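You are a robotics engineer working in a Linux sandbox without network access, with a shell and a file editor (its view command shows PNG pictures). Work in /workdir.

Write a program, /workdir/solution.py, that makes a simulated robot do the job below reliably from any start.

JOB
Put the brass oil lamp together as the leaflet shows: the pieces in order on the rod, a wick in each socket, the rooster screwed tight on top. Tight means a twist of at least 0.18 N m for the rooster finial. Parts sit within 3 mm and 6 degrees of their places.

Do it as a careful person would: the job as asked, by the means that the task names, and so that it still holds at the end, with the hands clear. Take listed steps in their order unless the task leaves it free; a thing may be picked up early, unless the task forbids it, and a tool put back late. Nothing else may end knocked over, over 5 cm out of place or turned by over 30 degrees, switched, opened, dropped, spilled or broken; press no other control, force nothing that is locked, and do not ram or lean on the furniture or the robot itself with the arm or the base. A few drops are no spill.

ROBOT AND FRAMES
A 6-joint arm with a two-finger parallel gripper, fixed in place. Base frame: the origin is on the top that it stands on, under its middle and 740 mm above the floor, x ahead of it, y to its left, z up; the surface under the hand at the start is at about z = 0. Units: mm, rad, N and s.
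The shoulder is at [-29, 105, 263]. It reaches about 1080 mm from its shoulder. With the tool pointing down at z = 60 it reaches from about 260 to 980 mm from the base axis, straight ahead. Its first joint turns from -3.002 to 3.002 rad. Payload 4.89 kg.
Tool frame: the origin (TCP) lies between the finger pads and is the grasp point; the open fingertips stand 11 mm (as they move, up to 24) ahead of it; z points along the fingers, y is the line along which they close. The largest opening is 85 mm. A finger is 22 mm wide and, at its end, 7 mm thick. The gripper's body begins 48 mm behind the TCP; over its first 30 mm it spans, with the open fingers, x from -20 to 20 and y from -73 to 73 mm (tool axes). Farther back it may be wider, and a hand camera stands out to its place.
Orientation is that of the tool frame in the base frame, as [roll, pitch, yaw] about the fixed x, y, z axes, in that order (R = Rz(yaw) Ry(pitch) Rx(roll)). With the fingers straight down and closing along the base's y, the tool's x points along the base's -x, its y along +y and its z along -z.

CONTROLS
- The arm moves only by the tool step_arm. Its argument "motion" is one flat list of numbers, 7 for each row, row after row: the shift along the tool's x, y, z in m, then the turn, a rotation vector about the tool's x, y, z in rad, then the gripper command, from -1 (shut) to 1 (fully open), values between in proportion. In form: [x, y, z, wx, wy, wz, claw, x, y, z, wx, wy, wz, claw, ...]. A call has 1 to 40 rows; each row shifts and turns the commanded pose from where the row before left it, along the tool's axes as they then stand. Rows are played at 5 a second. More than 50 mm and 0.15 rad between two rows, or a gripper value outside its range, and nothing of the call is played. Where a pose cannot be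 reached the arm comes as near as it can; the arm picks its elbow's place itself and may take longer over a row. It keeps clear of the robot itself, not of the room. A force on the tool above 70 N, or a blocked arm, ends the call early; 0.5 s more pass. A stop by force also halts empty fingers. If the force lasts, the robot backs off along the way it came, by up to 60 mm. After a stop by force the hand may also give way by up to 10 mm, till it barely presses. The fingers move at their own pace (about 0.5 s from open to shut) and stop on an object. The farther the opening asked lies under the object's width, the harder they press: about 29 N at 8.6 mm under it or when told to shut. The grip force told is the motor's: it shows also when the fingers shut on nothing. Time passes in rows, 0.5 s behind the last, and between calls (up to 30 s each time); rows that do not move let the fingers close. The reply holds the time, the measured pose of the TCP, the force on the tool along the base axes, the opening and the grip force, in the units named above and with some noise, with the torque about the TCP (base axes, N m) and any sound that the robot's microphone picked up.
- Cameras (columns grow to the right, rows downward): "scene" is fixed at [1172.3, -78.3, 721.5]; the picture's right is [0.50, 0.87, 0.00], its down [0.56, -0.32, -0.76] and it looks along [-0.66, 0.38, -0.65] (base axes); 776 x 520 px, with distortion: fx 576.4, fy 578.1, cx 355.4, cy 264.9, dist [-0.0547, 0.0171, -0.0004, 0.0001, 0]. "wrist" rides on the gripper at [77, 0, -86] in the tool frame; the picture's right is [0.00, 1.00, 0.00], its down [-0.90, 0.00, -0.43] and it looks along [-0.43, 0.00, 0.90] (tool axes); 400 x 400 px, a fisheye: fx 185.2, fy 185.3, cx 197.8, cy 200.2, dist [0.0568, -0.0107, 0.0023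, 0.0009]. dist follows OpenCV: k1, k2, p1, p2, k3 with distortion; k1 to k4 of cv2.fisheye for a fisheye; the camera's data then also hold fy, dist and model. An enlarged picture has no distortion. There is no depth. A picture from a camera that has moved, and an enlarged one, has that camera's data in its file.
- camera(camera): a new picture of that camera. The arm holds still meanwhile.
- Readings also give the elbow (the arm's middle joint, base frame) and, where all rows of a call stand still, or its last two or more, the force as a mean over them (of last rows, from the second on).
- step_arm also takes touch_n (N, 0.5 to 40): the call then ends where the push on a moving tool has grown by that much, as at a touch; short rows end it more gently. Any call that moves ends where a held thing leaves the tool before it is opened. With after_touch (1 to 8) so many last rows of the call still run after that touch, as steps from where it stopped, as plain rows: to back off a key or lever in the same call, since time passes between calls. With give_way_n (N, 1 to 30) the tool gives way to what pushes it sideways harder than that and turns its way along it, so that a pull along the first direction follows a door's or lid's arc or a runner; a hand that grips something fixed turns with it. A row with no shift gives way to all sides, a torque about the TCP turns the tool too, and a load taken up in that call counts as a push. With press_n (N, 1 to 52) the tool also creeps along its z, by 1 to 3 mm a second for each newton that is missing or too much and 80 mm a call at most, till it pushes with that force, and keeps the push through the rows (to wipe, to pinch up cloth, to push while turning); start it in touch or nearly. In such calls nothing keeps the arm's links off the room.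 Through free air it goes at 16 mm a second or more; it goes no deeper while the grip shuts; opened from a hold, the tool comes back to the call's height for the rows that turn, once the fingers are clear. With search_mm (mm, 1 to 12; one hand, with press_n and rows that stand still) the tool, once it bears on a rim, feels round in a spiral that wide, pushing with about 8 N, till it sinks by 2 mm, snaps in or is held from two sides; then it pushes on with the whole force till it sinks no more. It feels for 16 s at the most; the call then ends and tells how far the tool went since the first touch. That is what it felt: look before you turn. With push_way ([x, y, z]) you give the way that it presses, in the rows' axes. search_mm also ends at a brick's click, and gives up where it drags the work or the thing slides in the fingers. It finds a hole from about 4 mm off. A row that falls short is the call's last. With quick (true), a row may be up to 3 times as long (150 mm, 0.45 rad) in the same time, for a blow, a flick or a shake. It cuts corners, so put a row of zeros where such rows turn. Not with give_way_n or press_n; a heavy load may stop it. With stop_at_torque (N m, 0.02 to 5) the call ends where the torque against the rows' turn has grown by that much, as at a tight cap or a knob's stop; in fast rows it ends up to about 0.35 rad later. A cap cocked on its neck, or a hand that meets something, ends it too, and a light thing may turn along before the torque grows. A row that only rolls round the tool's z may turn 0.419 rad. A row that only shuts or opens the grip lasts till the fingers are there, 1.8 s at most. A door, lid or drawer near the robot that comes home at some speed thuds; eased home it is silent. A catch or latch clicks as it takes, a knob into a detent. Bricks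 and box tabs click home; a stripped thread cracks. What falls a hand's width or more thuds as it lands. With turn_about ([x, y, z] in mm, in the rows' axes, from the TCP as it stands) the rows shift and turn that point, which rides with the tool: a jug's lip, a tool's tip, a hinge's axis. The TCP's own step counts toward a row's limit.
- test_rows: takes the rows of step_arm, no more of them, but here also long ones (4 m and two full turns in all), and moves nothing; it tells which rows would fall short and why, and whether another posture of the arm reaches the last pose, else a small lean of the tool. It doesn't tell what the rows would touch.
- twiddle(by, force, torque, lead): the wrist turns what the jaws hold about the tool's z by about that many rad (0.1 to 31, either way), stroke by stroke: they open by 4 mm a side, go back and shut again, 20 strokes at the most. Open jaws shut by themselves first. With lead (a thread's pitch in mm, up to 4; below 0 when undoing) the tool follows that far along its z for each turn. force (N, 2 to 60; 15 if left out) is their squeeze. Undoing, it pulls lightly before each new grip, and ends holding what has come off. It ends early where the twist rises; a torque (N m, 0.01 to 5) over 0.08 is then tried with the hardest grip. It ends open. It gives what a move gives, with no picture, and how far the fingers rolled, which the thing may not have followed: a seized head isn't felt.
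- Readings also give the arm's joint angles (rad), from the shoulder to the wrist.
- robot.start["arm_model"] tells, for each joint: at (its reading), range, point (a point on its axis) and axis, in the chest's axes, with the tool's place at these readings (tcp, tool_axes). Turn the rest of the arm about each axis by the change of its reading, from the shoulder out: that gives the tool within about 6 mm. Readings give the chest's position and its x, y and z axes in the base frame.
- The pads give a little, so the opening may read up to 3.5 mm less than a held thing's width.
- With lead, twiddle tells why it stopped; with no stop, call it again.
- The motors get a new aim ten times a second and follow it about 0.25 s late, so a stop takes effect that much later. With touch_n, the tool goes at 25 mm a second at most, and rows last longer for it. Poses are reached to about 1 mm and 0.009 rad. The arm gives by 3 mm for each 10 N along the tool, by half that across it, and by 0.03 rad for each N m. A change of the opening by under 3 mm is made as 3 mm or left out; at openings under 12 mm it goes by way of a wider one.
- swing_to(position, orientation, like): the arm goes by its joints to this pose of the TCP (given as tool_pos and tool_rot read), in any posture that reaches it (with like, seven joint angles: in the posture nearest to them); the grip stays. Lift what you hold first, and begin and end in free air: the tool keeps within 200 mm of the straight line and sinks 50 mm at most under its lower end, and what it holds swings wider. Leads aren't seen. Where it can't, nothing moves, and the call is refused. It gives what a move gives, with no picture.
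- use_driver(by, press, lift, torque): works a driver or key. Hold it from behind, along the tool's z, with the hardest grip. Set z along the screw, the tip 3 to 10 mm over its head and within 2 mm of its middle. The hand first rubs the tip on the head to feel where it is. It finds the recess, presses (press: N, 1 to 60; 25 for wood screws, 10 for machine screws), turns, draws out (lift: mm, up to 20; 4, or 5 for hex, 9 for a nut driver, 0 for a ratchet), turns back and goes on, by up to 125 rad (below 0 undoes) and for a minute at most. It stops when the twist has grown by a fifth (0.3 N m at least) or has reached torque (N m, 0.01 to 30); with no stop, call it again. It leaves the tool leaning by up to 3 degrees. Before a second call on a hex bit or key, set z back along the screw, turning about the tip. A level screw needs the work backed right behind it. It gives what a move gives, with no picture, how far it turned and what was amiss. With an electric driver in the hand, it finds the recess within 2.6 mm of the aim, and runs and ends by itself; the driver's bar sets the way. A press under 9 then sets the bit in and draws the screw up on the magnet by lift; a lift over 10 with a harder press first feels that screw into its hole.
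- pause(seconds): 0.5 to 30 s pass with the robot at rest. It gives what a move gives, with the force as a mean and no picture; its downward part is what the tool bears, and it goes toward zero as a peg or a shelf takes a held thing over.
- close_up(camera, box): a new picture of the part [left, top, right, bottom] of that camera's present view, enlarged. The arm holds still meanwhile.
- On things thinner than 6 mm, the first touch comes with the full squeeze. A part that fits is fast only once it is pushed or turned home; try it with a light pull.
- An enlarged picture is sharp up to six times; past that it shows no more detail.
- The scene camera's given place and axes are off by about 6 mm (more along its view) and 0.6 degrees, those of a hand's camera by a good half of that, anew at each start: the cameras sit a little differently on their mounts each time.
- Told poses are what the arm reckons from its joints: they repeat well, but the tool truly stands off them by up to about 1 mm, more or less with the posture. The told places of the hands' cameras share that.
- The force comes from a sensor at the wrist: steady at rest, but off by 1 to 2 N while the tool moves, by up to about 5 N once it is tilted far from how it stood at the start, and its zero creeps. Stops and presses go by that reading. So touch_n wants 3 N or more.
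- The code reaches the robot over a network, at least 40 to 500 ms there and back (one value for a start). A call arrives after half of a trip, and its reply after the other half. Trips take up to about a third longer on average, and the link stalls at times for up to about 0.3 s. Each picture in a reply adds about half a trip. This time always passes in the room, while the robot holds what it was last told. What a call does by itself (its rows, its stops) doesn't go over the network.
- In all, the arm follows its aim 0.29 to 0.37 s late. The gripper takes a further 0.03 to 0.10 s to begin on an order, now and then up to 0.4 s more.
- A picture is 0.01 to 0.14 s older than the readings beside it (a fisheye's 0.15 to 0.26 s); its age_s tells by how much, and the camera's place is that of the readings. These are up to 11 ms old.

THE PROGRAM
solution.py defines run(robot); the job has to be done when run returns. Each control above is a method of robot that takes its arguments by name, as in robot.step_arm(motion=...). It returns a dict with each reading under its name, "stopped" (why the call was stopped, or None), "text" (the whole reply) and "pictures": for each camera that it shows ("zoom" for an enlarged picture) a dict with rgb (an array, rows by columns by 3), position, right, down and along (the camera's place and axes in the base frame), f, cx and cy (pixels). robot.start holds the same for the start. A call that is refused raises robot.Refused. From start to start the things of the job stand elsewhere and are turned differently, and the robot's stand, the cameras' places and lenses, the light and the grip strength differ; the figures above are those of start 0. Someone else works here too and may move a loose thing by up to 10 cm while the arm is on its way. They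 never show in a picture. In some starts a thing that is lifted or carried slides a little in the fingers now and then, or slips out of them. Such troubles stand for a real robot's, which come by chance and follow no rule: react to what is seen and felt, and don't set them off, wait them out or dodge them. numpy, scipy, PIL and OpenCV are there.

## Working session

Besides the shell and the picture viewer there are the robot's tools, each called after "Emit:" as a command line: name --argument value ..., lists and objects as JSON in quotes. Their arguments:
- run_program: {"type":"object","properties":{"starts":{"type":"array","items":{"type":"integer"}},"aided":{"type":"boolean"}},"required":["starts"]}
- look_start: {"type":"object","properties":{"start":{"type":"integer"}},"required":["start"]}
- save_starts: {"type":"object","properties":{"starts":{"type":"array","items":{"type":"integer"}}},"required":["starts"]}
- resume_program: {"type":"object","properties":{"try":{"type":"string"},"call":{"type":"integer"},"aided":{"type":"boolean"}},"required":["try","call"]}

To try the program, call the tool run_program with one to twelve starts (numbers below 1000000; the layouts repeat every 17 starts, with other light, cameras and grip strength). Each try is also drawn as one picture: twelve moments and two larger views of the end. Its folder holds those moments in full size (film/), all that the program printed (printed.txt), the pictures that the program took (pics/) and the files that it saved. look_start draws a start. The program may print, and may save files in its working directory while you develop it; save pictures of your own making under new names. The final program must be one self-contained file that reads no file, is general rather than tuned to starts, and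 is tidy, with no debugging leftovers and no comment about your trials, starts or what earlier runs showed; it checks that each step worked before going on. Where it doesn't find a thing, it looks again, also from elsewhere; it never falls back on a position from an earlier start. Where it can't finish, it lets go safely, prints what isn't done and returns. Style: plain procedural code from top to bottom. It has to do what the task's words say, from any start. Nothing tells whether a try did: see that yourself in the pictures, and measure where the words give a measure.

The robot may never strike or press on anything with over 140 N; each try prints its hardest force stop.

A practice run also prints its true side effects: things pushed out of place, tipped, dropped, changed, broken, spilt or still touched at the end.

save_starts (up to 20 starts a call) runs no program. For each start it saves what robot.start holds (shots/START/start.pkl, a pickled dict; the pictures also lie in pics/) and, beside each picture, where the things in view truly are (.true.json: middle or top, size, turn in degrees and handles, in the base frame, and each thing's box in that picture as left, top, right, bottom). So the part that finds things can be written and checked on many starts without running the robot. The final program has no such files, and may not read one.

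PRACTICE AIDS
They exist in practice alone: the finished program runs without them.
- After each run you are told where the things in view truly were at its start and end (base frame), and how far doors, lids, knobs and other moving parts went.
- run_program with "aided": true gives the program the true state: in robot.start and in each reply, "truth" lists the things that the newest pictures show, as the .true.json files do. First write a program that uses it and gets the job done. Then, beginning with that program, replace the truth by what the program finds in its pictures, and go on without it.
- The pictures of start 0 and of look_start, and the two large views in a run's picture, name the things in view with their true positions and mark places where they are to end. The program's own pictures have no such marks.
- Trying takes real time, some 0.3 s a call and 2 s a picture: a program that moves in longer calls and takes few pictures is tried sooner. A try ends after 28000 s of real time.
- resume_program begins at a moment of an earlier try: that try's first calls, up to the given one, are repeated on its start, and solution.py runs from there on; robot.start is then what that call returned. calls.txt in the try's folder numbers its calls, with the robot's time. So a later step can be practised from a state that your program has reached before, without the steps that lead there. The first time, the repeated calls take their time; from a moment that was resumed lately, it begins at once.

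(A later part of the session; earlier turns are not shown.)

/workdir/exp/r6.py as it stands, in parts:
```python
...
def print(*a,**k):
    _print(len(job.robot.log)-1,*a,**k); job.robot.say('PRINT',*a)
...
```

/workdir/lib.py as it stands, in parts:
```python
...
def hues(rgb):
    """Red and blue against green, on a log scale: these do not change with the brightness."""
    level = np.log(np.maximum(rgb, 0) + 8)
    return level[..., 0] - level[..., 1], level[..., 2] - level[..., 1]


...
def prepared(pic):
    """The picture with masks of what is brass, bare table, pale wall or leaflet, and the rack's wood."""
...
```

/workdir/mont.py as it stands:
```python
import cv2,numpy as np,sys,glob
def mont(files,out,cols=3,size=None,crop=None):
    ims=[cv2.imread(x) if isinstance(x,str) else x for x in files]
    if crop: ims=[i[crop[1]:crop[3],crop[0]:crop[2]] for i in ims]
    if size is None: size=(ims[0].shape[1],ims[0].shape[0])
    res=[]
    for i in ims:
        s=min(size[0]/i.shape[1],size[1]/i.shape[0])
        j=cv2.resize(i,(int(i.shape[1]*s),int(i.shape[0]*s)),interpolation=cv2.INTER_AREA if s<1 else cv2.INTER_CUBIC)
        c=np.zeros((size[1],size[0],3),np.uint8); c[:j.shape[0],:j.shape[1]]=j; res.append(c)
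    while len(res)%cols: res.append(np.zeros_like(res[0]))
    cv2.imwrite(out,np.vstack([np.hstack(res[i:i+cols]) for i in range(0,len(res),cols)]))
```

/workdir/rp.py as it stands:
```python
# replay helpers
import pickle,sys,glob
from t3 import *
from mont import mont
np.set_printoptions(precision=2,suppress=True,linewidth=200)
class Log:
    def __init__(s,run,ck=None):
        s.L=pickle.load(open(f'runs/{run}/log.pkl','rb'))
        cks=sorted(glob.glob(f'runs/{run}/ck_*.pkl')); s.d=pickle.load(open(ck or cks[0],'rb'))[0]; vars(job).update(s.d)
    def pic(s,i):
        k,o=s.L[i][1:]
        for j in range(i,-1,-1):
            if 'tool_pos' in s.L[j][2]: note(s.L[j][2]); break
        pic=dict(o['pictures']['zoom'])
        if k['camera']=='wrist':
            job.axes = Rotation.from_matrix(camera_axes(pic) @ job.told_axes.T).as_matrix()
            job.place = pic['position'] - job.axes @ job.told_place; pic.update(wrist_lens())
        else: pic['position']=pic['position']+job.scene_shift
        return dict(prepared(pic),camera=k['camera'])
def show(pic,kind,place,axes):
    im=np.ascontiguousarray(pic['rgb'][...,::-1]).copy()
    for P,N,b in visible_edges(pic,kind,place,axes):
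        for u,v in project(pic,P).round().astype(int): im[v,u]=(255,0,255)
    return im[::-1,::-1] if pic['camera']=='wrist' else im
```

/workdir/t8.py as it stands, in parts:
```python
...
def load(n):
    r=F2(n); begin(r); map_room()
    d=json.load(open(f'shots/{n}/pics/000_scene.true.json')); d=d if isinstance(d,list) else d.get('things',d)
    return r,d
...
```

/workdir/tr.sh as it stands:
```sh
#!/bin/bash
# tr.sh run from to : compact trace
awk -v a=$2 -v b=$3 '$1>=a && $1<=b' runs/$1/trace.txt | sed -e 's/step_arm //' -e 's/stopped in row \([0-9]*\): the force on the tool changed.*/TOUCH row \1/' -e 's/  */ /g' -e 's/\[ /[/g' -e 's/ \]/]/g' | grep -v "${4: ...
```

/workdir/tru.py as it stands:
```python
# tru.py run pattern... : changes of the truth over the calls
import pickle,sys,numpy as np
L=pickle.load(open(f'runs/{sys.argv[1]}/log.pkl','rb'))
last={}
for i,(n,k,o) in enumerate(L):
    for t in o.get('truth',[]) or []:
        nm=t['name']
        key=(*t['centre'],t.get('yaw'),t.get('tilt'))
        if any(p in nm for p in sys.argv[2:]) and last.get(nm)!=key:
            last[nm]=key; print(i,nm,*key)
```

View /workdir/runs/025_start6/film.png

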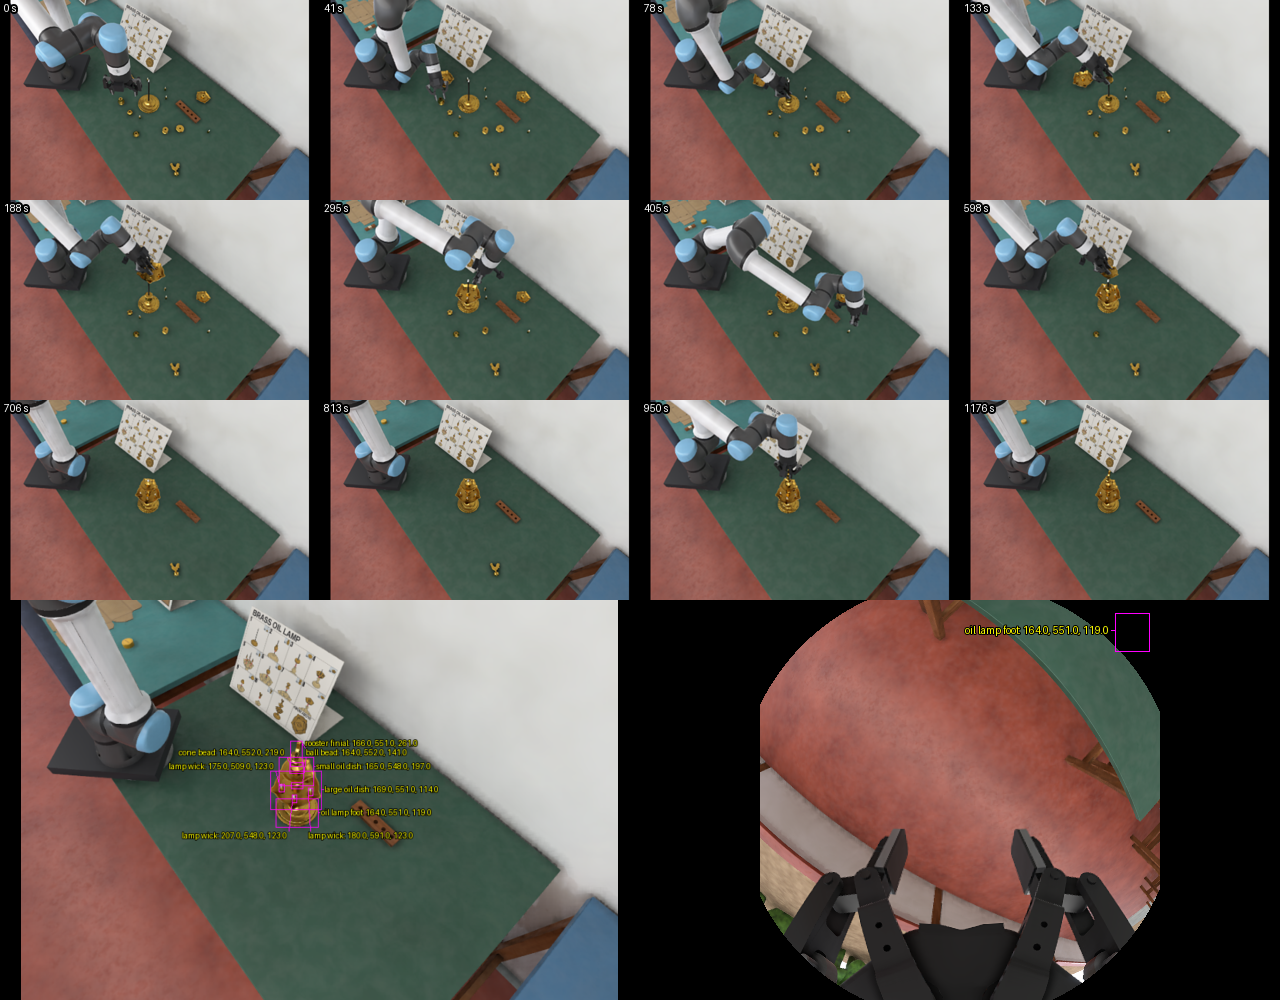

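```bash
cd /workdir && grep " rec " runs/025_start11/trace.txt | head -40; python3 - <<'EOF'
from mont import mont
mont([f'shots/{n}/pics/000_scene.png' for n in (11,6,1,4,12,14)],'v/a.png',3)
EOF
```

```text
5   rec scene small dish [850.9 309.5  11.4] 0.9
6   rec scene lamp [336.4 188.8  22.4] 0.83
6   rec scene rooster [460.7 153.2  12.7] 0.56
7   rec scene large dish [168.7 383.8  14.6] 0.61
7   rec scene ball bead [307.  391.7  13. ] 0.86
8   rec scene flat collar [789.5 128.2   6.4] 0.52
9   rec scene rooster [460.8 153.2  12.7] 0.63
10   rec scene waisted baluster [726.8 543.8  15.8] 0.7
10   rec scene wick [725.1 480.9  11.6] 0.69
11   rec scene tall baluster [410.3 342.8  19.8] 0.79
11   rec scene ball bead [307.3 391.7  13. ] 0.85
12   rec scene cone bead [564.3 308.    9.3] 0.83
12   rec scene wick [599.9 260.4  11.6] 0.66
13   rec scene flat collar [-596.   254.5    6.5] 0.33
14   rec scene wick [702.9 371.1  11.6] 0.65
14   rec scene wick [676.8 280.   11.6] 0.66
14   rec scene wick [599.8 260.3  11.6] 0.66
15   rec scene wick [631.1  70.9  11.6] 0.66
18   rec wrist lamp [341.6 181.2  22.1] 0.89
18   rec wrist rooster [465.3 147.3  12.7] 0.63
20   rec wrist tall baluster [416.5 332.6  19.8] 0.75
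20   rec wrist ball bead [313.  379.8  13. ] 0.91
50   rec wrist flat collar [794.  125.7   6.4] 0.77
```

View /workdir/v/a.png

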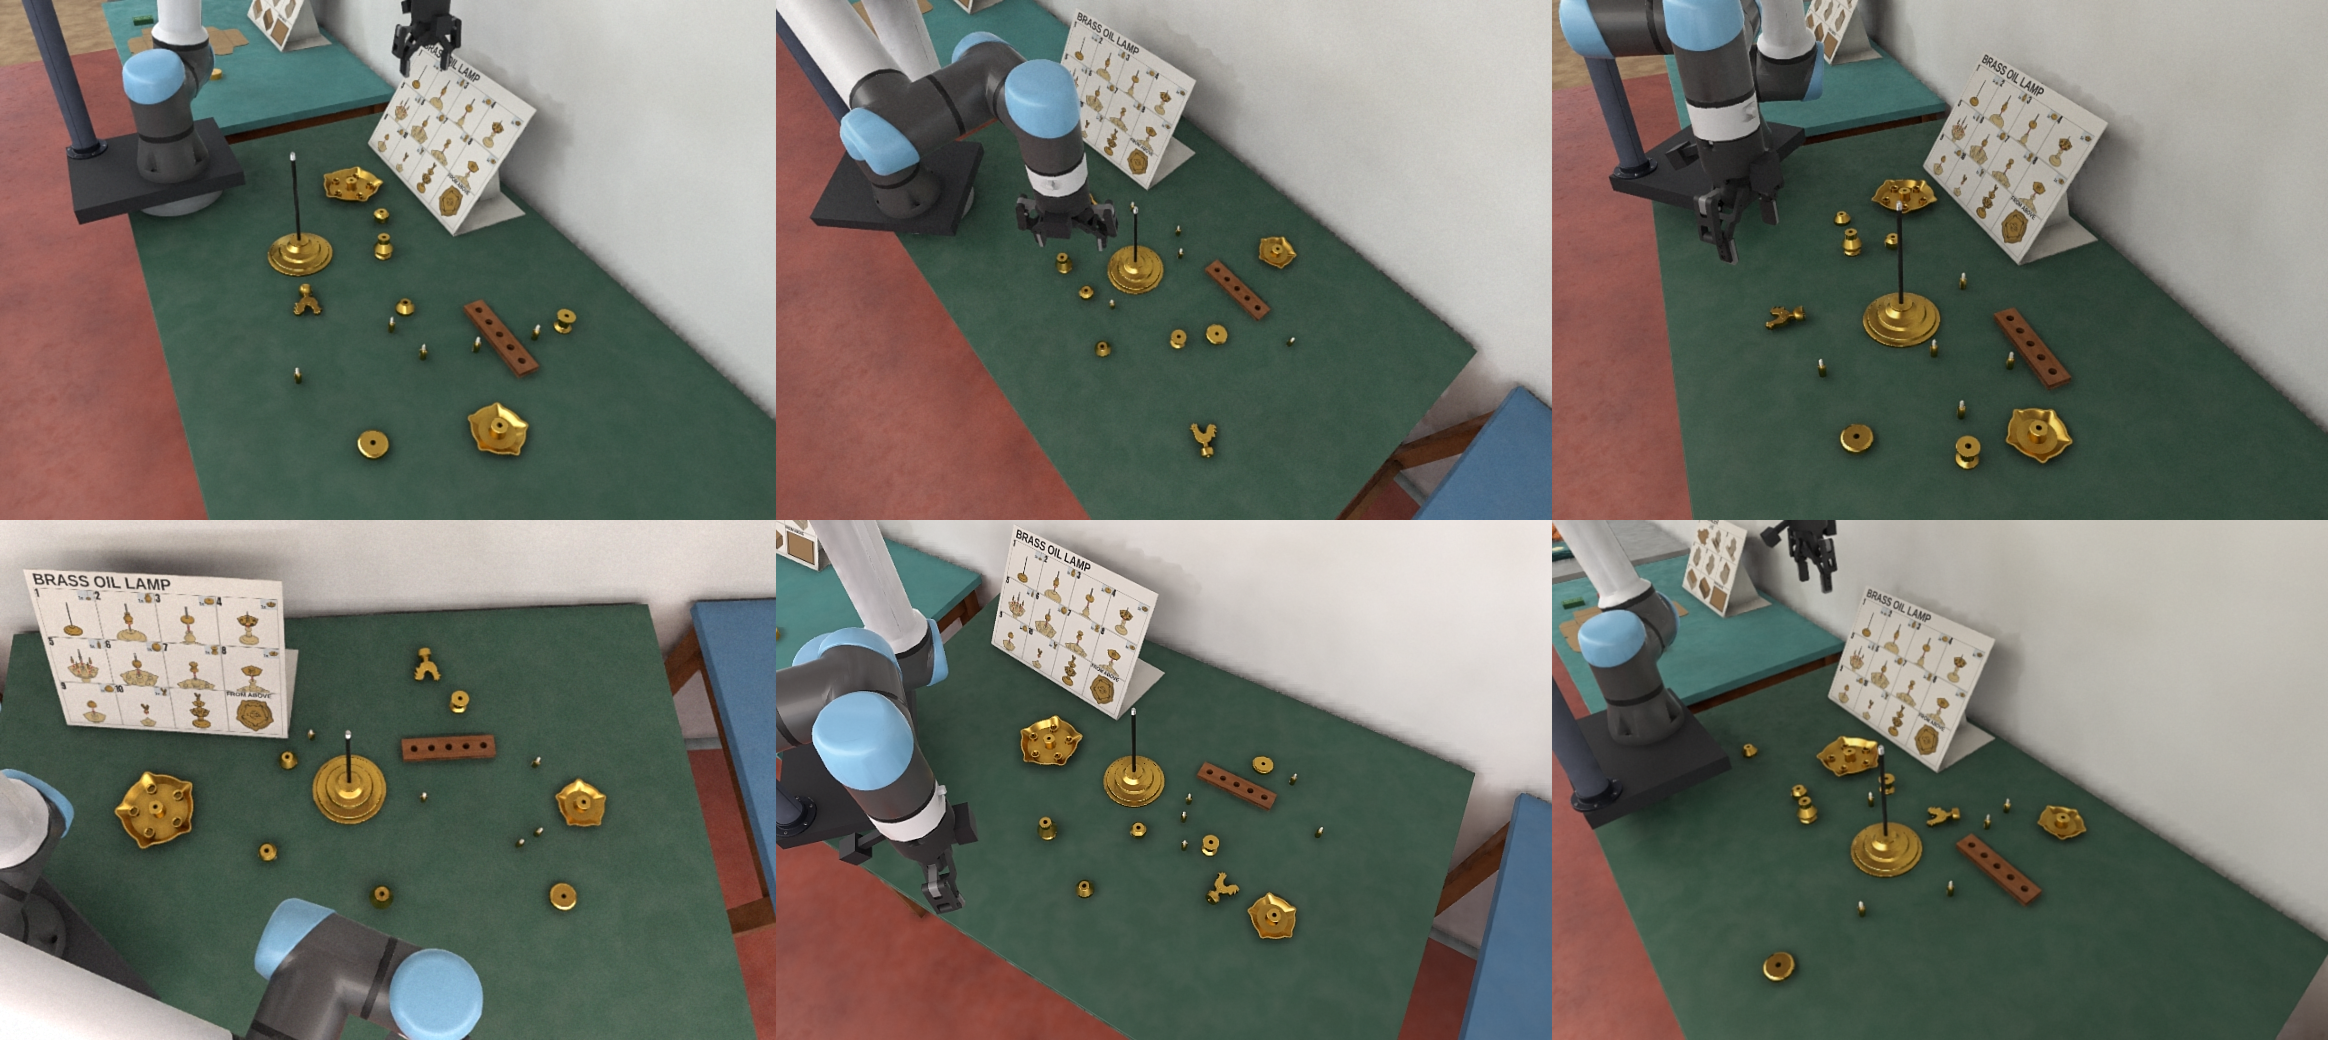

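```bash
cd /workdir && cat > /tmp/q.py <<'EOF'
import sys; sys.path.insert(0,'/workdir')
from rp import *
import matplotlib
EOF
python3 -c "import matplotlib" 2>&1; cat > /tmp/q.py <<'EOF'
import sys; sys.path.insert(0,'/workdir')
from rp import *
ims=[]
for n in range(17):
    st=pickle.load(open(f'shots/{n}/start.pkl','rb'))
    pic=prepared(st['pictures']['scene']); soft=cv2.GaussianBlur(pic['rgb'].astype(np.float32),(0,0),1.0); red,blue=hues(soft)
    b=pic['bare']; mr,mb=np.median(red[b]),np.median(blue[b])
    far=b&(blue>mb+0.12)
    w=prepared(st['pictures']['wrist']); r2,b2=hues(cv2.GaussianBlur(w['rgb'].astype(np.float32),(0,0),1.0)); bw=w['bare']
    print(n,'scene',round(mr,2),round(mb,2),np.percentile(blue[b&~far]-mb,[1,10,90,99]).round(2),'far',far.sum(),np.percentile(red[far],[10,50,90]).round(2),np.percentile(blue[far],[10,50,90]).round(2),'wrist',np.median(r2[bw]).round(2),np.median(b2[bw]).round(2))
    im=pic['rgb'][...,::-1].copy(); im[b&~far]=(0,255,0); im[far]=(255,0,255); ims.append(cv2.resize(im,None,fx=.5,fy=.5))
cv2.imwrite('v/a.png',np.vstack([np.hstack(ims[i:i+4]) for i in range(0,16,4)]))
EOF
python3 /tmp/q.py
```

```text
Traceback (most recent call last):
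  File "<string>", line 1, in <module>
    import matplotlib
ModuleNotFoundError: No module named 'matplotlib'
0 scene -0.26 -0.18 [-0.04 -0.01  0.01  0.04] far 20090 [-0.4  -0.37 -0.22] [-0.04 -0.04  0.13] wrist -0.16 -0.16
1 scene -0.27 -0.17 [-0.05 -0.02  0.02  0.05] far 16195 [-0.42 -0.34 -0.18] [-0.04 -0.03  0.14] wrist -0.26 -0.17
2 scene -0.3 -0.07 [-0.05 -0.01  0.01  0.06] far 18704 [-0.46 -0.44 -0.22] [0.06 0.06 0.21] wrist -0.33 -0.11
3 scene -0.3 -0.14 [-0.05 -0.01  0.01  0.06] far 13751 [-0.44 -0.4  -0.1 ] [-0.01 -0.    0.16] wrist -0.26 -0.15
4 scene -0.24 -0.16 [-0.04 -0.02  0.01  0.04] far 25431 [-0.29 -0.27 -0.21] [0.11 0.18 0.2 ] wrist -0.27 -0.16
5 scene -0.29 -0.15 [-0.06 -0.02  0.02  0.07] far 18456 [-0.45 -0.31 -0.12] [-0.02  0.03  0.16] wrist -0.26 -0.17
6 scene -0.28 -0.16 [-0.05 -0.02  0.01  0.07] far 27045 [-0.44 -0.3  -0.23] [-0.02  0.15  0.21] wrist -0.28 -0.13
7 scene -0.31 -0.14 [-0.05 -0.01  0.01  0.06] far 15659 [-0.44 -0.39 -0.07] [-0.01 -0.    0.16] wrist -0.25 -0.18
8 scene -0.33 -0.14 [-0.06 -0.01  0.01  0.09] far 31239 [-0.46 -0.33 -0.08] [-0.01  0.06  0.17] wrist -0.29 -0.18
9 scene -0.29 -0.15 [-0.06 -0.02  0.01  0.06] far 22748 [-0.43 -0.4  -0.21] [-0.02 -0.01  0.13] wrist -0.24 -0.12
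10 scene -0.27 -0.15 [-0.05 -0.01  0.01  0.04] far 19430 [-0.42 -0.36 -0.21] [-0.02 -0.01  0.01] wrist -0.27 -0.16
11 scene -0.3 -0.15 [-0.06 -0.01  0.01  0.06] far 19796 [-0.44 -0.41 -0.22] [-0.02 -0.01  0.15] wrist -0.2 -0.13
12 scene -0.27 -0.16 [-0.04 -0.01  0.01  0.05] far 36447 [-0.42 -0.29 -0.22] [-0.02  0.15  0.21] wrist -0.27 -0.18
13 scene -0.3 -0.13 [-0.05 -0.01  0.01  0.06] far 11964 [-0.43 -0.36 -0.08] [0.   0.01 0.17] wrist -0.27 -0.13
14 scene -0.27 -0.18 [-0.04 -0.01  0.01  0.05] far 20596 [-0.42 -0.38 -0.2 ] [-0.05 -0.04  0.12] wrist -0.29 -0.11
15 scene -0.32 -0.14 [-0.05 -0.01  0.01  0.08] far 28731 [-0.48 -0.33 -0.07] [-0.01  0.06  0.17] wrist -0.27 -0.13
16 scene -0.3 -0.15 [-0.06 -0.02  0.02  0.06] far 12123 [-0.41 -0.37 -0.14] [-0.02 -0.01  0.1 ] wrist -0.17 -0.15
```

View /workdir/v/a.png

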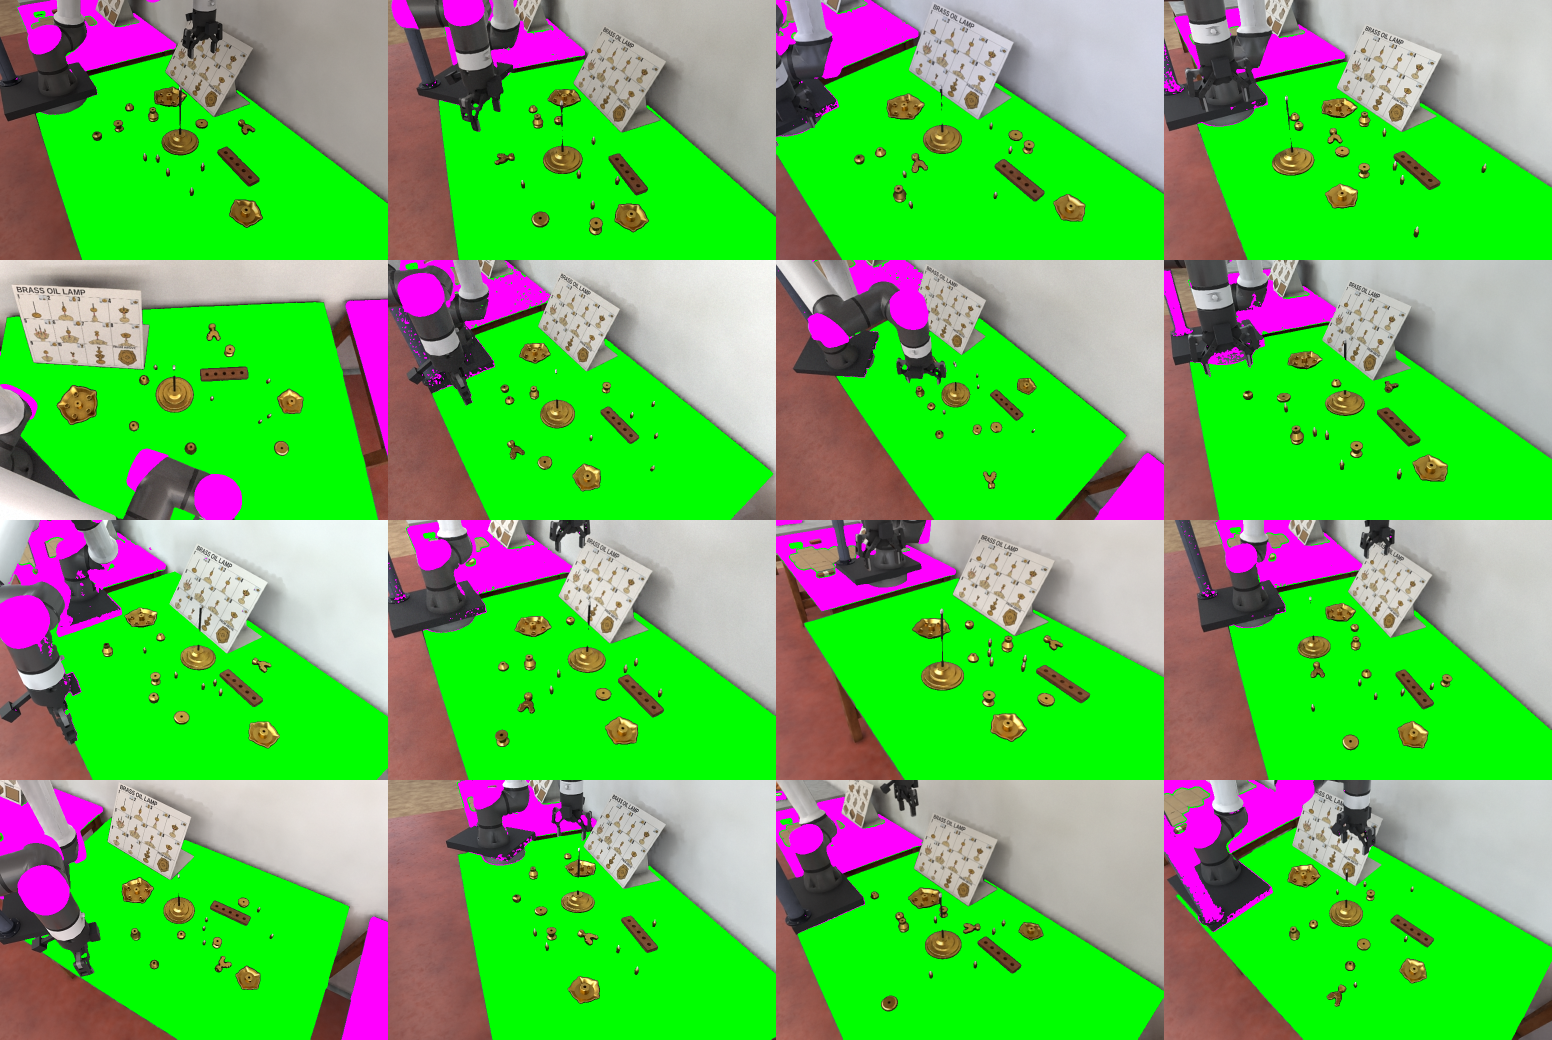

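Emit:
save_starts --starts '[1000,1001,1002,1003,1004,1005,1006,1007,1008,1009,1010,1011,1012,1013,1014,1015,1016,1017,1018,1019]'

```text
shots/1000: start.pkl, pics/000_scene.true.json, pics/000_wrist.true.json
shots/1001: start.pkl, pics/000_scene.true.json, pics/000_wrist.true.json
shots/1002: start.pkl, pics/000_scene.true.json, pics/000_wrist.true.json
shots/1003: start.pkl, pics/000_scene.true.json, pics/000_wrist.true.json
shots/1004: start.pkl, pics/000_scene.true.json, pics/000_wrist.true.json
shots/1005: start.pkl, pics/000_scene.true.json, pics/000_wrist.true.json
shots/1006: start.pkl, pics/000_scene.true.json, pics/000_wrist.true.json
shots/1007: start.pkl, pics/000_scene.true.json, pics/000_wrist.true.json
shots/1008: start.pkl, pics/000_scene.true.json, pics/000_wrist.true.json
shots/1009: start.pkl, pics/000_scene.true.json, pics/000_wrist.true.json
shots/1010: start.pkl, pics/000_scene.true.json, pics/000_wrist.true.json
shots/1011: start.pkl, pics/000_scene.true.json, pics/000_wrist.true.json
shots/1012: start.pkl, pics/000_scene.true.json, pics/000_wrist.true.json
shots/1013: start.pkl, pics/000_scene.true.json, pics/000_wrist.true.json
shots/1014: start.pkl, pics/000_scene.true.json, pics/000_wrist.true.json
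shots/1015: start.pkl, pics/000_scene.true.json, pics/000_wrist.true.json
shots/1016: start.pkl, pics/000_scene.true.json, pics/000_wrist.true.json
shots/1017: start.pkl, pics/000_scene.true.json, pics/000_wrist.true.json
shots/1018: start.pkl, pics/000_scene.true.json, pics/000_wrist.true.json
shots/1019: start.pkl, pics/000_scene.true.json, pics/000_wrist.true.json
```

Emit:
save_starts --starts '[1020,1021,1022,1023,1024,1025,1026,1027,1028,1029,1030,1031,1032,1033,1034,1035,1036,1037,1038,1039]'

```text
shots/1020: start.pkl, pics/000_scene.true.json, pics/000_wrist.true.json
shots/1021: start.pkl, pics/000_scene.true.json, pics/000_wrist.true.json
shots/1022: start.pkl, pics/000_scene.true.json, pics/000_wrist.true.json
shots/1023: start.pkl, pics/000_scene.true.json, pics/000_wrist.true.json
shots/1024: start.pkl, pics/000_scene.true.json, pics/000_wrist.true.json
shots/1025: start.pkl, pics/000_scene.true.json, pics/000_wrist.true.json
shots/1026: start.pkl, pics/000_scene.true.json, pics/000_wrist.true.json
shots/1027: start.pkl, pics/000_scene.true.json, pics/000_wrist.true.json
shots/1028: start.pkl, pics/000_scene.true.json, pics/000_wrist.true.json
shots/1029: start.pkl, pics/000_scene.true.json, pics/000_wrist.true.json
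shots/1030: start.pkl, pics/000_scene.true.json, pics/000_wrist.true.json
shots/1031: start.pkl, pics/000_scene.true.json, pics/000_wrist.true.json
shots/1032: start.pkl, pics/000_scene.true.json, pics/000_wrist.true.json
shots/1033: start.pkl, pics/000_scene.true.json, pics/000_wrist.true.json
shots/1034: start.pkl, pics/000_scene.true.json, pics/000_wrist.true.json
shots/1035: start.pkl, pics/000_scene.true.json, pics/000_wrist.true.json
shots/1036: start.pkl, pics/000_scene.true.json, pics/000_wrist.true.json
shots/1037: start.pkl, pics/000_scene.true.json, pics/000_wrist.true.json
shots/1038: start.pkl, pics/000_scene.true.json, pics/000_wrist.true.json
shots/1039: start.pkl, pics/000_scene.true.json, pics/000_wrist.true.json
```

```bash
cd /workdir && cat > /tmp/q.py <<'EOF'
import sys; sys.path.insert(0,'/workdir')
from rp import *
ims=[]
for n in [*range(1000,1040)]:
    st=pickle.load(open(f'shots/{n}/start.pkl','rb'))
    pic=prepared(st['pictures']['scene']); soft=cv2.GaussianBlur(pic['rgb'].astype(np.float32),(0,0),1.0); red,blue=hues(soft)
    b=pic['bare']&(red<-0.15); mr,mb=np.median(red[b]),np.median(blue[b]); own=b&(blue<mb+.08)
    wall=(soft.sum(2)>380)&(abs(red)<0.2)&(abs(blue)<0.2)
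    w=prepared(st['pictures']['wrist']); s2=cv2.GaussianBlur(w['rgb'].astype(np.float32),(0,0),1.0); r2,b2=hues(s2); bw=w['bare']&(r2<-0.13)&(s2.sum(2)>90)
    d=json.load(open(f'shots/{n}/pics/000_scene.true.json')); d=d if isinstance(d,list) else d.get('things',d)
    foot=[t['centre'] for t in d if 'foot' in t['name']]
    print(n,n%17,'scene',round(mr,2),round(mb,2),'G',np.median(soft[own][:,1]).round(),'wall',np.median(red[wall]).round(2),np.median(blue[wall]).round(2),np.median(soft[wall][:,1]).round(),'pale',round(pic['pale'][wall].mean(),2),'wrist',np.median(r2[bw]).round(2),np.median(b2[bw]).round(2),np.median(s2[bw][:,1]).round(),foot,np.array(st['pictures']['scene']['position']).round())
    ims.append(cv2.resize(pic['rgb'][...,::-1],None,fx=.33,fy=.33,interpolation=cv2.INTER_AREA))
cv2.imwrite('v/a.png',np.vstack([np.hstack(ims[i:i+8]) for i in range(0,40,8)]))
EOF
python3 /tmp/q.py
```

```text
1000 14 scene -0.31 -0.14 G 76.0 wall -0.03 -0.01 189.0 pale 1.0 wrist -0.28 -0.13 92.0 [[298.0, -536.0, 119.0]] [ 110. -265. 1035.]
1001 15 scene -0.27 -0.18 G 69.0 wall 0.03 -0.05 191.0 pale 1.0 wrist -0.34 -0.13 82.0 [[311.0, -459.0, 119.0]] [ -338. -1281.  1541.]
1002 16 scene -0.28 -0.14 G 97.0 wall 0.01 -0.01 226.0 pale 0.99 wrist -0.25 -0.14 91.0 [[230.0, 580.0, 119.0]] [1035.  710.  529.]
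1003 0 scene -0.34 -0.13 G 96.0 wall -0.05 0.0 226.0 pale 1.0 wrist -0.24 -0.13 86.0 [[500.0, 315.0, 119.0]] [1099. -258.  652.]
1004 1 scene -0.28 -0.15 G 80.0 wall 0.02 -0.02 201.0 pale 1.0 wrist -0.25 -0.17 81.0 [[572.0, -284.0, 119.0]] [  740. -1236.   959.]
1005 2 scene -0.32 -0.13 G 80.0 wall -0.02 -0.0 199.0 pale 1.0 wrist -0.24 -0.15 84.0 [[460.0, 349.0, 119.0]] [1368. -112. 1151.]
1006 3 scene -0.25 -0.18 G 81.0 wall 0.04 -0.05 195.0 pale 0.99 wrist -0.27 -0.14 79.0 [[420.0, 108.0, 119.0]] [1149. -207.  661.]
1007 4 scene -0.3 -0.15 G 80.0 wall 0.01 -0.02 201.0 pale 1.0 wrist -0.26 -0.16 73.0 [[612.0, -185.0, 119.0]] [  496. -1249.  1528.]
1008 5 scene -0.26 -0.2 G 74.0 wall 0.04 -0.06 174.0 pale 1.0 wrist -0.25 -0.15 76.0 [[258.0, -525.0, 119.0]] [ -302. -1430.   853.]
1009 6 scene -0.28 -0.15 G 89.0 wall 0.0 -0.02 218.0 pale 1.0 wrist -0.21 -0.15 69.0 [[163.0, 554.0, 119.0]] [754. 679. 924.]
1010 7 scene -0.34 -0.1 G 87.0 wall -0.05 0.03 205.0 pale 0.99 wrist -0.25 -0.15 91.0 [[568.0, 282.0, 119.0]] [ 614. -174. 1398.]
1011 8 scene -0.28 -0.15 G 83.0 wall 0.0 -0.03 202.0 pale 0.99 wrist -0.21 -0.17 94.0 [[295.0, -544.0, 119.0]] [ -103. -1052.   906.]
1012 9 scene -0.29 -0.15 G 84.0 wall -0.0 -0.01 201.0 pale 0.99 wrist -0.23 -0.16 97.0 [[522.0, 368.0, 119.0]] [ 981. -108.  905.]
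1013 10 scene -0.37 -0.1 G 77.0 wall -0.07 0.03 181.0 pale 0.33 wrist -0.25 -0.14 76.0 [[801.0, -205.0, 119.0]] [1333. -616.  705.]
1014 11 scene -0.27 -0.16 G 75.0 wall 0.03 -0.03 185.0 pale 0.99 wrist -0.28 -0.14 95.0 [[344.0, 181.0, 119.0]] [1054. -273. 1237.]
1015 12 scene -0.33 -0.14 G 74.0 wall -0.03 0.0 185.0 pale 1.0 wrist -0.26 -0.1 82.0 [[584.0, -196.0, 119.0]] [ 440. -968.  850.]
1016 13 scene -0.3 -0.13 G 85.0 wall -0.01 0.0 217.0 pale 0.99 wrist -0.24 -0.08 84.0 [[219.0, 493.0, 119.0]] [806. 622. 974.]
1017 14 scene -0.3 -0.15 G 87.0 wall -0.01 -0.02 207.0 pale 1.0 wrist -0.26 -0.15 92.0 [[298.0, -536.0, 119.0]] [-119. -992.  696.]
1018 15 scene -0.27 -0.14 G 77.0 wall 0.02 -0.02 200.0 pale 0.99 wrist -0.26 -0.17 85.0 [[311.0, -459.0, 119.0]] [ -120. -1182.   685.]
1019 16 scene -0.32 -0.14 G 87.0 wall -0.03 -0.0 210.0 pale 1.0 wrist -0.25 -0.15 82.0 [[230.0, 580.0, 119.0]] [994. 520. 669.]
1020 0 scene -0.33 -0.0 G 69.0 wall -0.02 0.0 192.0 pale 1.0 wrist -0.21 -0.14 79.0 [[500.0, 315.0, 119.0]] [ 2487. -1076.  1581.]
1021 1 scene -0.32 -0.14 G 80.0 wall -0.02 0.0 192.0 pale 1.0 wrist -0.25 -0.17 101.0 [[572.0, -283.0, 119.0]] [  764. -1262.   918.]
1022 2 scene -0.3 -0.13 G 81.0 wall 0.0 -0.0 202.0 pale 1.0 wrist -0.27 -0.1 57.0 [[460.0, 349.0, 119.0]] [1367. -438.  957.]
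1023 3 scene -0.34 -0.12 G 85.0 wall -0.04 0.01 213.0 pale 0.99 wrist -0.35 -0.08 99.0 [[420.0, 108.0, 119.0]] [1296. -458.  892.]
1024 4 scene -0.29 -0.15 G 83.0 wall 0.02 -0.02 211.0 pale 1.0 wrist -0.25 -0.13 84.0 [[612.0, -185.0, 119.0]] [  646. -1453.  1344.]
1025 5 scene -0.28 -0.13 G 74.0 wall 0.0 -0.0 199.0 pale 0.99 wrist -0.28 -0.14 85.0 [[258.0, -525.0, 119.0]] [  -37. -1159.   806.]
1026 6 scene -0.3 -0.16 G 78.0 wall -0.01 -0.02 189.0 pale 1.0 wrist -0.26 -0.18 103.0 [[163.0, 554.0, 119.0]] [1034.  623.  554.]
1027 7 scene -0.3 -0.16 G 86.0 wall -0.02 -0.03 206.0 pale 0.98 wrist -0.22 -0.2 85.0 [[568.0, 282.0, 119.0]] [1318.  -82.  628.]
1028 8 scene -0.34 -0.13 G 77.0 wall -0.04 0.0 185.0 pale 1.0 wrist -0.3 -0.12 82.0 [[295.0, -544.0, 119.0]] [ -347. -1189.  1150.]
1029 9 scene -0.3 -0.17 G 80.0 wall 0.01 -0.03 210.0 pale 1.0 wrist -0.2 -0.12 78.0 [[522.0, 368.0, 119.0]] [1439. -524. 1324.]
1030 10 scene -0.26 -0.17 G 89.0 wall 0.03 -0.04 207.0 pale 0.99 wrist -0.23 -0.17 85.0 [[801.0, -205.0, 119.0]] [1469. -440.  685.]
1031 11 scene -0.3 -0.13 G 80.0 wall -0.01 0.0 195.0 pale 0.99 wrist -0.28 -0.16 89.0 [[344.0, 181.0, 119.0]] [1077. -229.  786.]
1032 12 scene -0.29 -0.15 G 78.0 wall -0.02 -0.02 180.0 pale 1.0 wrist -0.27 -0.15 88.0 [[584.0, -196.0, 119.0]] [  701. -1192.   358.]
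1033 13 scene -0.28 -0.19 G 91.0 wall 0.01 -0.05 216.0 pale 0.99 wrist -0.27 -0.18 103.0 [[219.0, 493.0, 119.0]] [1071.  663.  775.]
1034 14 scene -0.32 -0.14 G 84.0 wall -0.03 -0.01 198.0 pale 1.0 wrist -0.31 -0.12 75.0 [[298.0, -536.0, 119.0]] [  -30. -1016.   736.]
1035 15 scene -0.31 -0.15 G 84.0 wall -0.01 -0.01 204.0 pale 1.0 wrist -0.26 -0.13 77.0 [[311.0, -459.0, 119.0]] [-210. -952.  840.]
1036 16 scene -0.34 -0.13 G 87.0 wall -0.04 0.01 213.0 pale 1.0 wrist -0.2 -0.11 85.0 [[230.0, 580.0, 119.0]] [883. 480. 824.]
1037 0 scene -0.28 -0.15 G 92.0 wall 0.01 -0.02 231.0 pale 1.0 wrist -0.21 -0.13 74.0 [[500.0, 315.0, 119.0]] [ 947. -144.  884.]
1038 1 scene -0.29 -0.16 G 83.0 wall -0.0 -0.03 200.0 pale 1.0 wrist -0.34 -0.11 80.0 [[572.0, -284.0, 119.0]] [  868. -1050.  1115.]
1039 2 scene -0.29 -0.16 G 80.0 wall -0.0 -0.03 194.0 pale 0.99 wrist -0.27 -0.16 88.0 [[460.0, 349.0, 119.0]] [1277. -137.  728.]
```

View /workdir/v/a.png

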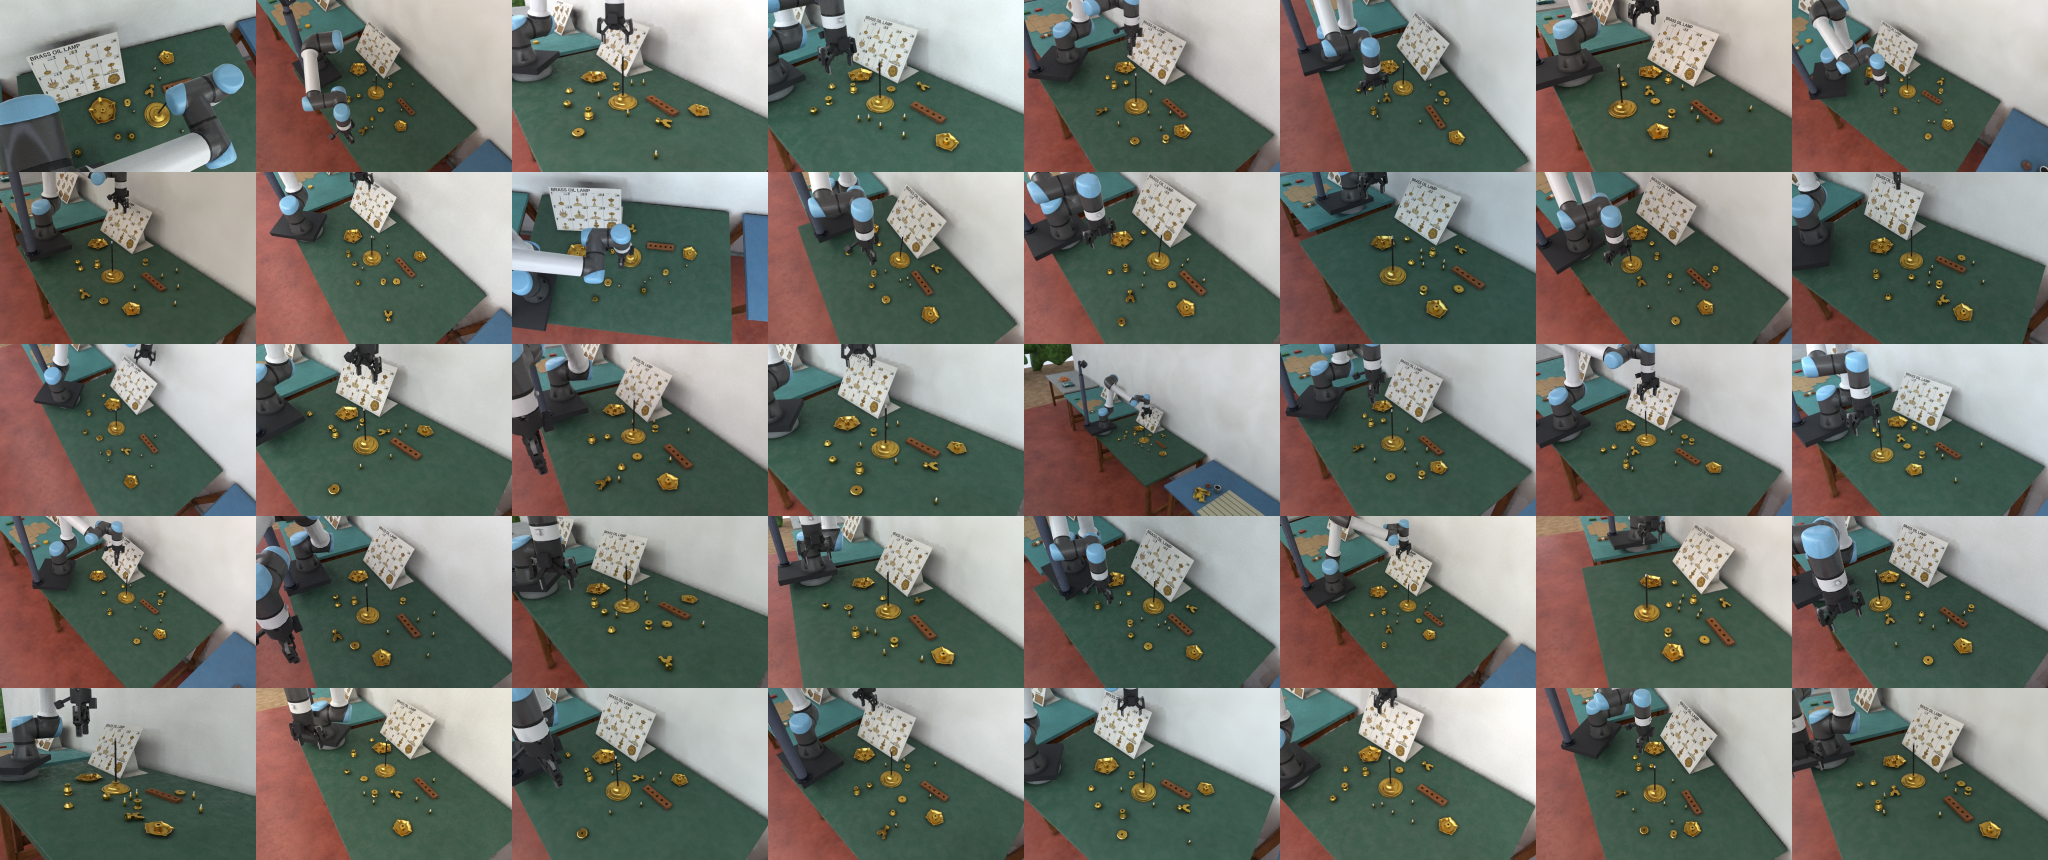

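```bash
cd /workdir && ./tr.sh 025_start15 325 369 "" 170 | grep -v "check_held" | cut -c1-170; python3 tru.py 025_start15 "small oil" | tail -8
```

```text
325 settle<thread_on t 543.3 n 3 [305.6 -451.5 268.1] err [1.3 -1. -0.1] F [-0.4 0.7 1.] T [0.03 0.07 0.06] w 29.5 
326 thread_on<mount t 545.7 n 8 [306.5 -451.7 254.5] err [1.8 -1.4 0.7] F [1. -1.8 0.9] T [-0.13 -0.05 0.08] w 29.5 
327 lower<set_on_stack t 549.6 n 16 [306.6 -452.1 186.5] err [1.6 -1.2 0.7] F [4.2 -3.7 3.2] T [0.01 -0.01 0.07] w 29.5 
328 lower<set_on_stack t 551.7 n 8 [306.6 -451.9 180.6] err [1.6 -1. 2.8] F [2.3 -1.5 5.3] T [0.01 0.01 0.07] w 29.5 TOUCH row 8
329 grip<let_go t 553.0 n 2 [306.6 -451.9 180.6] err [0. 0. 0.] F [-0.2 0.6 1.6] T [0. 0.03 0.09] w 41.2 
330 let_go<lower t 555.0 n 6 [293.1 -428.2 216.] err [0.2 -0.2 -0.2] F [-0. 0.5 1.1] T [0.01 0.08 0.02] w 41.2 
331 fit check_place<seen_on_rod waisted baluster [309.95 -458.23 154.38] d [0.58 -0.75 0.38] turn [0. 0. 0.] share 0.73
331 share seen_on_rod<set_on_stack brass 1.0
331 CHECKPOINT mount small dish
332 travel<inspect t 560.3 n 20 [278.5 -796.8 149.5] err [2.2 -0.7 -1.9] F [-0.3 0.5 1.4] T [-0.03 0.07 0.06] w 41.2 
333 rec wrist small dish [281.3 -802. 11.8] 0.9
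334 travel<grasp t 561.9 n 3 [279.4 -795.8 149.5] err [1.9 -0.3 -2.] F [-0.1 0.9 1.7] T [-0.05 0.07 0.05] w 41.2 
335 grasp<pick_up t 566.4 n 5 [278.8 -795.3 64.6] err [1.3 0.2 -1.9] F [-0.2 1.1 1.] T [-0.1 0.07 0.02] w 41.2 
336 settle<grasp t 568.3 n 3 [278.6 -795.4 45.4] err [1.1 0.1 -2.1] F [0.2 0.5 2.] T [0.08 0.14 0.01] w 41.2 
337 settle<grasp t 569.7 n 3 [277.3 -795.2 38.9] err [0.7 0.6 -1.9] F [-0.4 0.8 1.6] T [-0.03 0.04 0.07] w 41.2 
338 settle<grasp t 571.1 n 3 [277.9 -796.3 34.1] err [1. -0.2 -1.8] F [-0.1 0.7 1.] T [-0.05 0.06 0.06] w 41.2 
339 settle<grasp t 572.4 n 3 [277.5 -795.5 31.5] err [0.9 -0.3 -1.8] F [-0.4 0.4 1.8] T [0.03 0.07 0.06] w 41.2 
340 fit check_place<grasp small dish [280.75 -801.93 0.86] d [-0.52 0.08 0.78] turn [0. 0. -0.3] share 0.72
340 fit check_place<grasp small dish [280.72 -802. 0.84] d [-0.54 0.02 0.76] turn [0. 0. 13.8] share 0.72
340 fit check_place<grasp small dish [280.72 -802.01 0.83] d [-0.54 0. 0.75] turn [0. 0. -5.8] share 0.65
340 fit check_place<grasp small dish [281.3 -803.01 0.62] d [0.03 -1. 0.54] turn [0. 0. 1.6] share 0.52
340 fit check_place<grasp small dish [281.25 -802.92 0.64] d [-0.01 -0.9 0.56] turn [0. 0. 4.3] share 0.52
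341 grip<grasp t 574.3 n 2 [277.4 -795.3 31.6] err [0.8 -0.1 -1.7] F [-0.6 0.8 1.9] T [0.04 -0.05 0.12] w 23.9 
342 grasp<pick_up t 576.1 n 5 [278.3 -795.1 51.3] err [1.3 0.3 -2.2] F [0.2 0.9 -0.5] T [-0.09 0.08 -0.03] w 23.9 
344 travel<thread_on t 580.7 n 18 [309.1 -452.3 311.4] err [1.8 -1.2 -0.2] F [-0.8 1. -0.4] T [0.02 0.04 0.07] w 23.9 
346 locate_rod<thread_on t 582.7 n 5 [279.1 -463.5 282.] err [1.7 -1.1 0.4] F [0.4 1.3 -0.7] T [-0.13 0.1 -0.03] w 23.9 
348 locate_rod<thread_on t 584.7 n 6 [338.5 -440.7 281.3] err [1.2 -0.9 -0.3] F [-0.2 0.9 -0.5] T [-0.06 -0.05 0.08] w 23.9 
351 settle<thread_on t 587.5 n 3 [309. -451.3 288.6] err [2. -1. -0.] F [-0. 1. -0.9] T [-0.1 0.01 0.03] w 23.9 
352 settle<thread_on t 589.0 n 3 [306.9 -450.2 279.8] err [1.6 -0.7 -0.2] F [0. 0.6 0.] T [-0.03 0.07 0.04] w 23.9 
353 settle<thread_on t 590.4 n 3 [307. -450.1 275.1] err [1.3 -0.7 -0.1] F [-0.4 0.8 -0.6] T [-0.08 -0.02 0.08] w 23.9 
354 settle<thread_on t 591.7 n 3 [307.1 -450.5 272.7] err [1.2 -1.2 -0.] F [0. 1.2 0.] T [-0.02 0.08 0.04] w 23.9 
355 thread_on<mount t 594.0 n 8 [306.6 -449.7 258.5] err [0.5 -0.5 -0.2] F [0.3 1. 0.1] T [-0.01 0.04 0.06] w 23.2 
356 lower<set_on_stack t 596.8 n 10 [307.4 -450.1 222.2] err [1.3 -0.9 -0.5] F [-0.4 1.4 -0.2] T [-0.09 0.03 0.04] w 23.2 
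357 lower<set_on_stack t 598.8 n 8 [307.2 -449.9 217.4] err [1.1 -0.7 2.7] F [0.1 2.3 4.9] T [-0.17 0. 0.01] w 23.2 TOUCH row 8
358 grip<let_go t 600.2 n 2 [307.2 -449.9 217.4] err [0. 0. 0.] F [0.2 1.6 1.1] T [-0.14 0.05 0.01] w 35.6 
359 let_go<lower t 602.1 n 6 [297.6 -424.3 252.7] err [0.4 -0.5 0.] F [0.2 1.2 0.7] T [-0.14 0.08 -0.02] w 35.6 
360 fit check_place<seen_on_rod small dish [309.78 -458.2 186.84] d [0.2 -0.79 0.84] turn [0. 0. 8.5] share 0.77
360 fit check_place<seen_on_rod small dish [309.69 -457.82 187.] d [0.1 -0.41 1.] turn [0. 0. 6.1] share 0.43
360 fit check_place<seen_on_rod small dish [309.79 -458.21 186.83] d [0.2 -0.8 0.83] turn [0. 0. -5.8] share 0.77
360 fit check_place<seen_on_rod small dish [309.52 -457.2 187.26] d [-0.07 0.21 1.26] turn [0. 0. 3.2] share 0.36
360 fit check_place<seen_on_rod small dish [309.76 -458.07 186.9] d [0.17 -0.66 0.9] turn [0. 0. -8.4] share 0.5
360 share seen_on_rod<set_on_stack brass 1.0
361 fit check_place<locate_dish large dish [310.53 -458.25 100.96] d [0.94 -0.84 -0.04] turn [0. 0. 0.9] share 0.66
361 fit check_place<locate_dish large dish [310.47 -458.1 101.01] d [0.88 -0.69 0.01] turn [0. 0. 3.7] share 0.45
361 fit check_place<locate_dish large dish [310.49 -457.97 101.03] d [0.9 -0.56 0.03] turn [0. 0. -2.2] share 0.41
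361 fit check_place<locate_dish large dish [310.28 -458.1 101.01] d [0.7 -0.68 0.01] turn [0. 0. 2.7] share 0.29
361 fit check_place<locate_dish large dish [310.52 -458.23 101.03] d [0.93 -0.82 0.03] turn [0. 0. -2.6] share 0.28
362 travel<grasp t 604.3 n 5 [308.1 -451.9 338.1] err [1.1 -0.7 -0.2] F [0. 0.4 0.6] T [-0.03 0.04 0.03] w 41.6 
363 grasp<line_up_spouts t 608.9 n 5 [307.1 -451.2 253.2] err [0.1 -0. -0.1] F [0.1 0.7 1.8] T [0. 0.04 0.08] w 41.6 
364 settle<grasp t 610.8 n 3 [307.4 -451.3 234.4] err [0.4 -0.1 0.1] F [-1.1 0.7 0.7] T [-0.09 -0.11 0.16] w 41.6 
365 settle<grasp t 612.2 n 3 [307.3 -451.4 225.3] err [0.5 -0.1 -0.1] F [-0.4 1.1 1.9] T [-0.04 0.01 0.08] w 41.6 
366 settle<grasp t 613.6 n 3 [307.4 -451.3 220.3] err [1. -0.3 -0.4] F [-0.5 1. 1.4] T [-0.05 -0.02 0.08] w 41.6 
367 settle<grasp t 614.9 n 3 [306.9 -450.7 218.5] err [0.9 0.3 -0.2] F [-0.6 0.9 1.1] T [-0.1 -0.03 0.08] w 41.6 
368 fit check_place<grasp small dish [309.72 -458.07 186.84] d [-0.06 0.13 -0.] turn [0. 0. 0.4] share 0.67
368 fit check_place<grasp small dish [309.69 -458.07 186.85] d [-0.1 0.13 0.01] turn [0. 0. 12.6] share 0.65
368 fit check_place<grasp small dish [309.78 -458.27 186.81] d [-0. -0.08 -0.03] turn [0. 0. -1.4] share 0.54
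368 fit check_place<grasp small dish [309.63 -457.86 186.9] d [-0.16 0.34 0.06] turn [0. 0. 5.1] share 0.53
368 fit check_place<grasp small dish [309.69 -458.1 186.84] d [-0.1 0.1 0.] turn [0. 0. 3.2] share 0.56
369 grip<grasp t 616.5 n 2 [306.9 -450.7 218.5] err [0.9 0.3 -0.2] F [-0.2 1.4 1.2] T [-0.06 -0.06 0.09] w 23.2 
352 small oil dish 308.0 -455.0 260.0 -144.0 1
353 small oil dish 308.0 -455.0 255.0 -144.0 1
354 small oil dish 308.0 -456.0 253.0 -144.0 1
355 small oil dish 308.0 -456.0 239.0 -137.0 1
356 small oil dish 308.0 -457.0 202.0 -137.0 1
357 small oil dish 308.0 -456.0 198.0 -137.0 1
358 small oil dish 308.0 -456.0 198.0 -137.0 0
369 small oil dish 308.0 -457.0 198.0 -137.0 0
```

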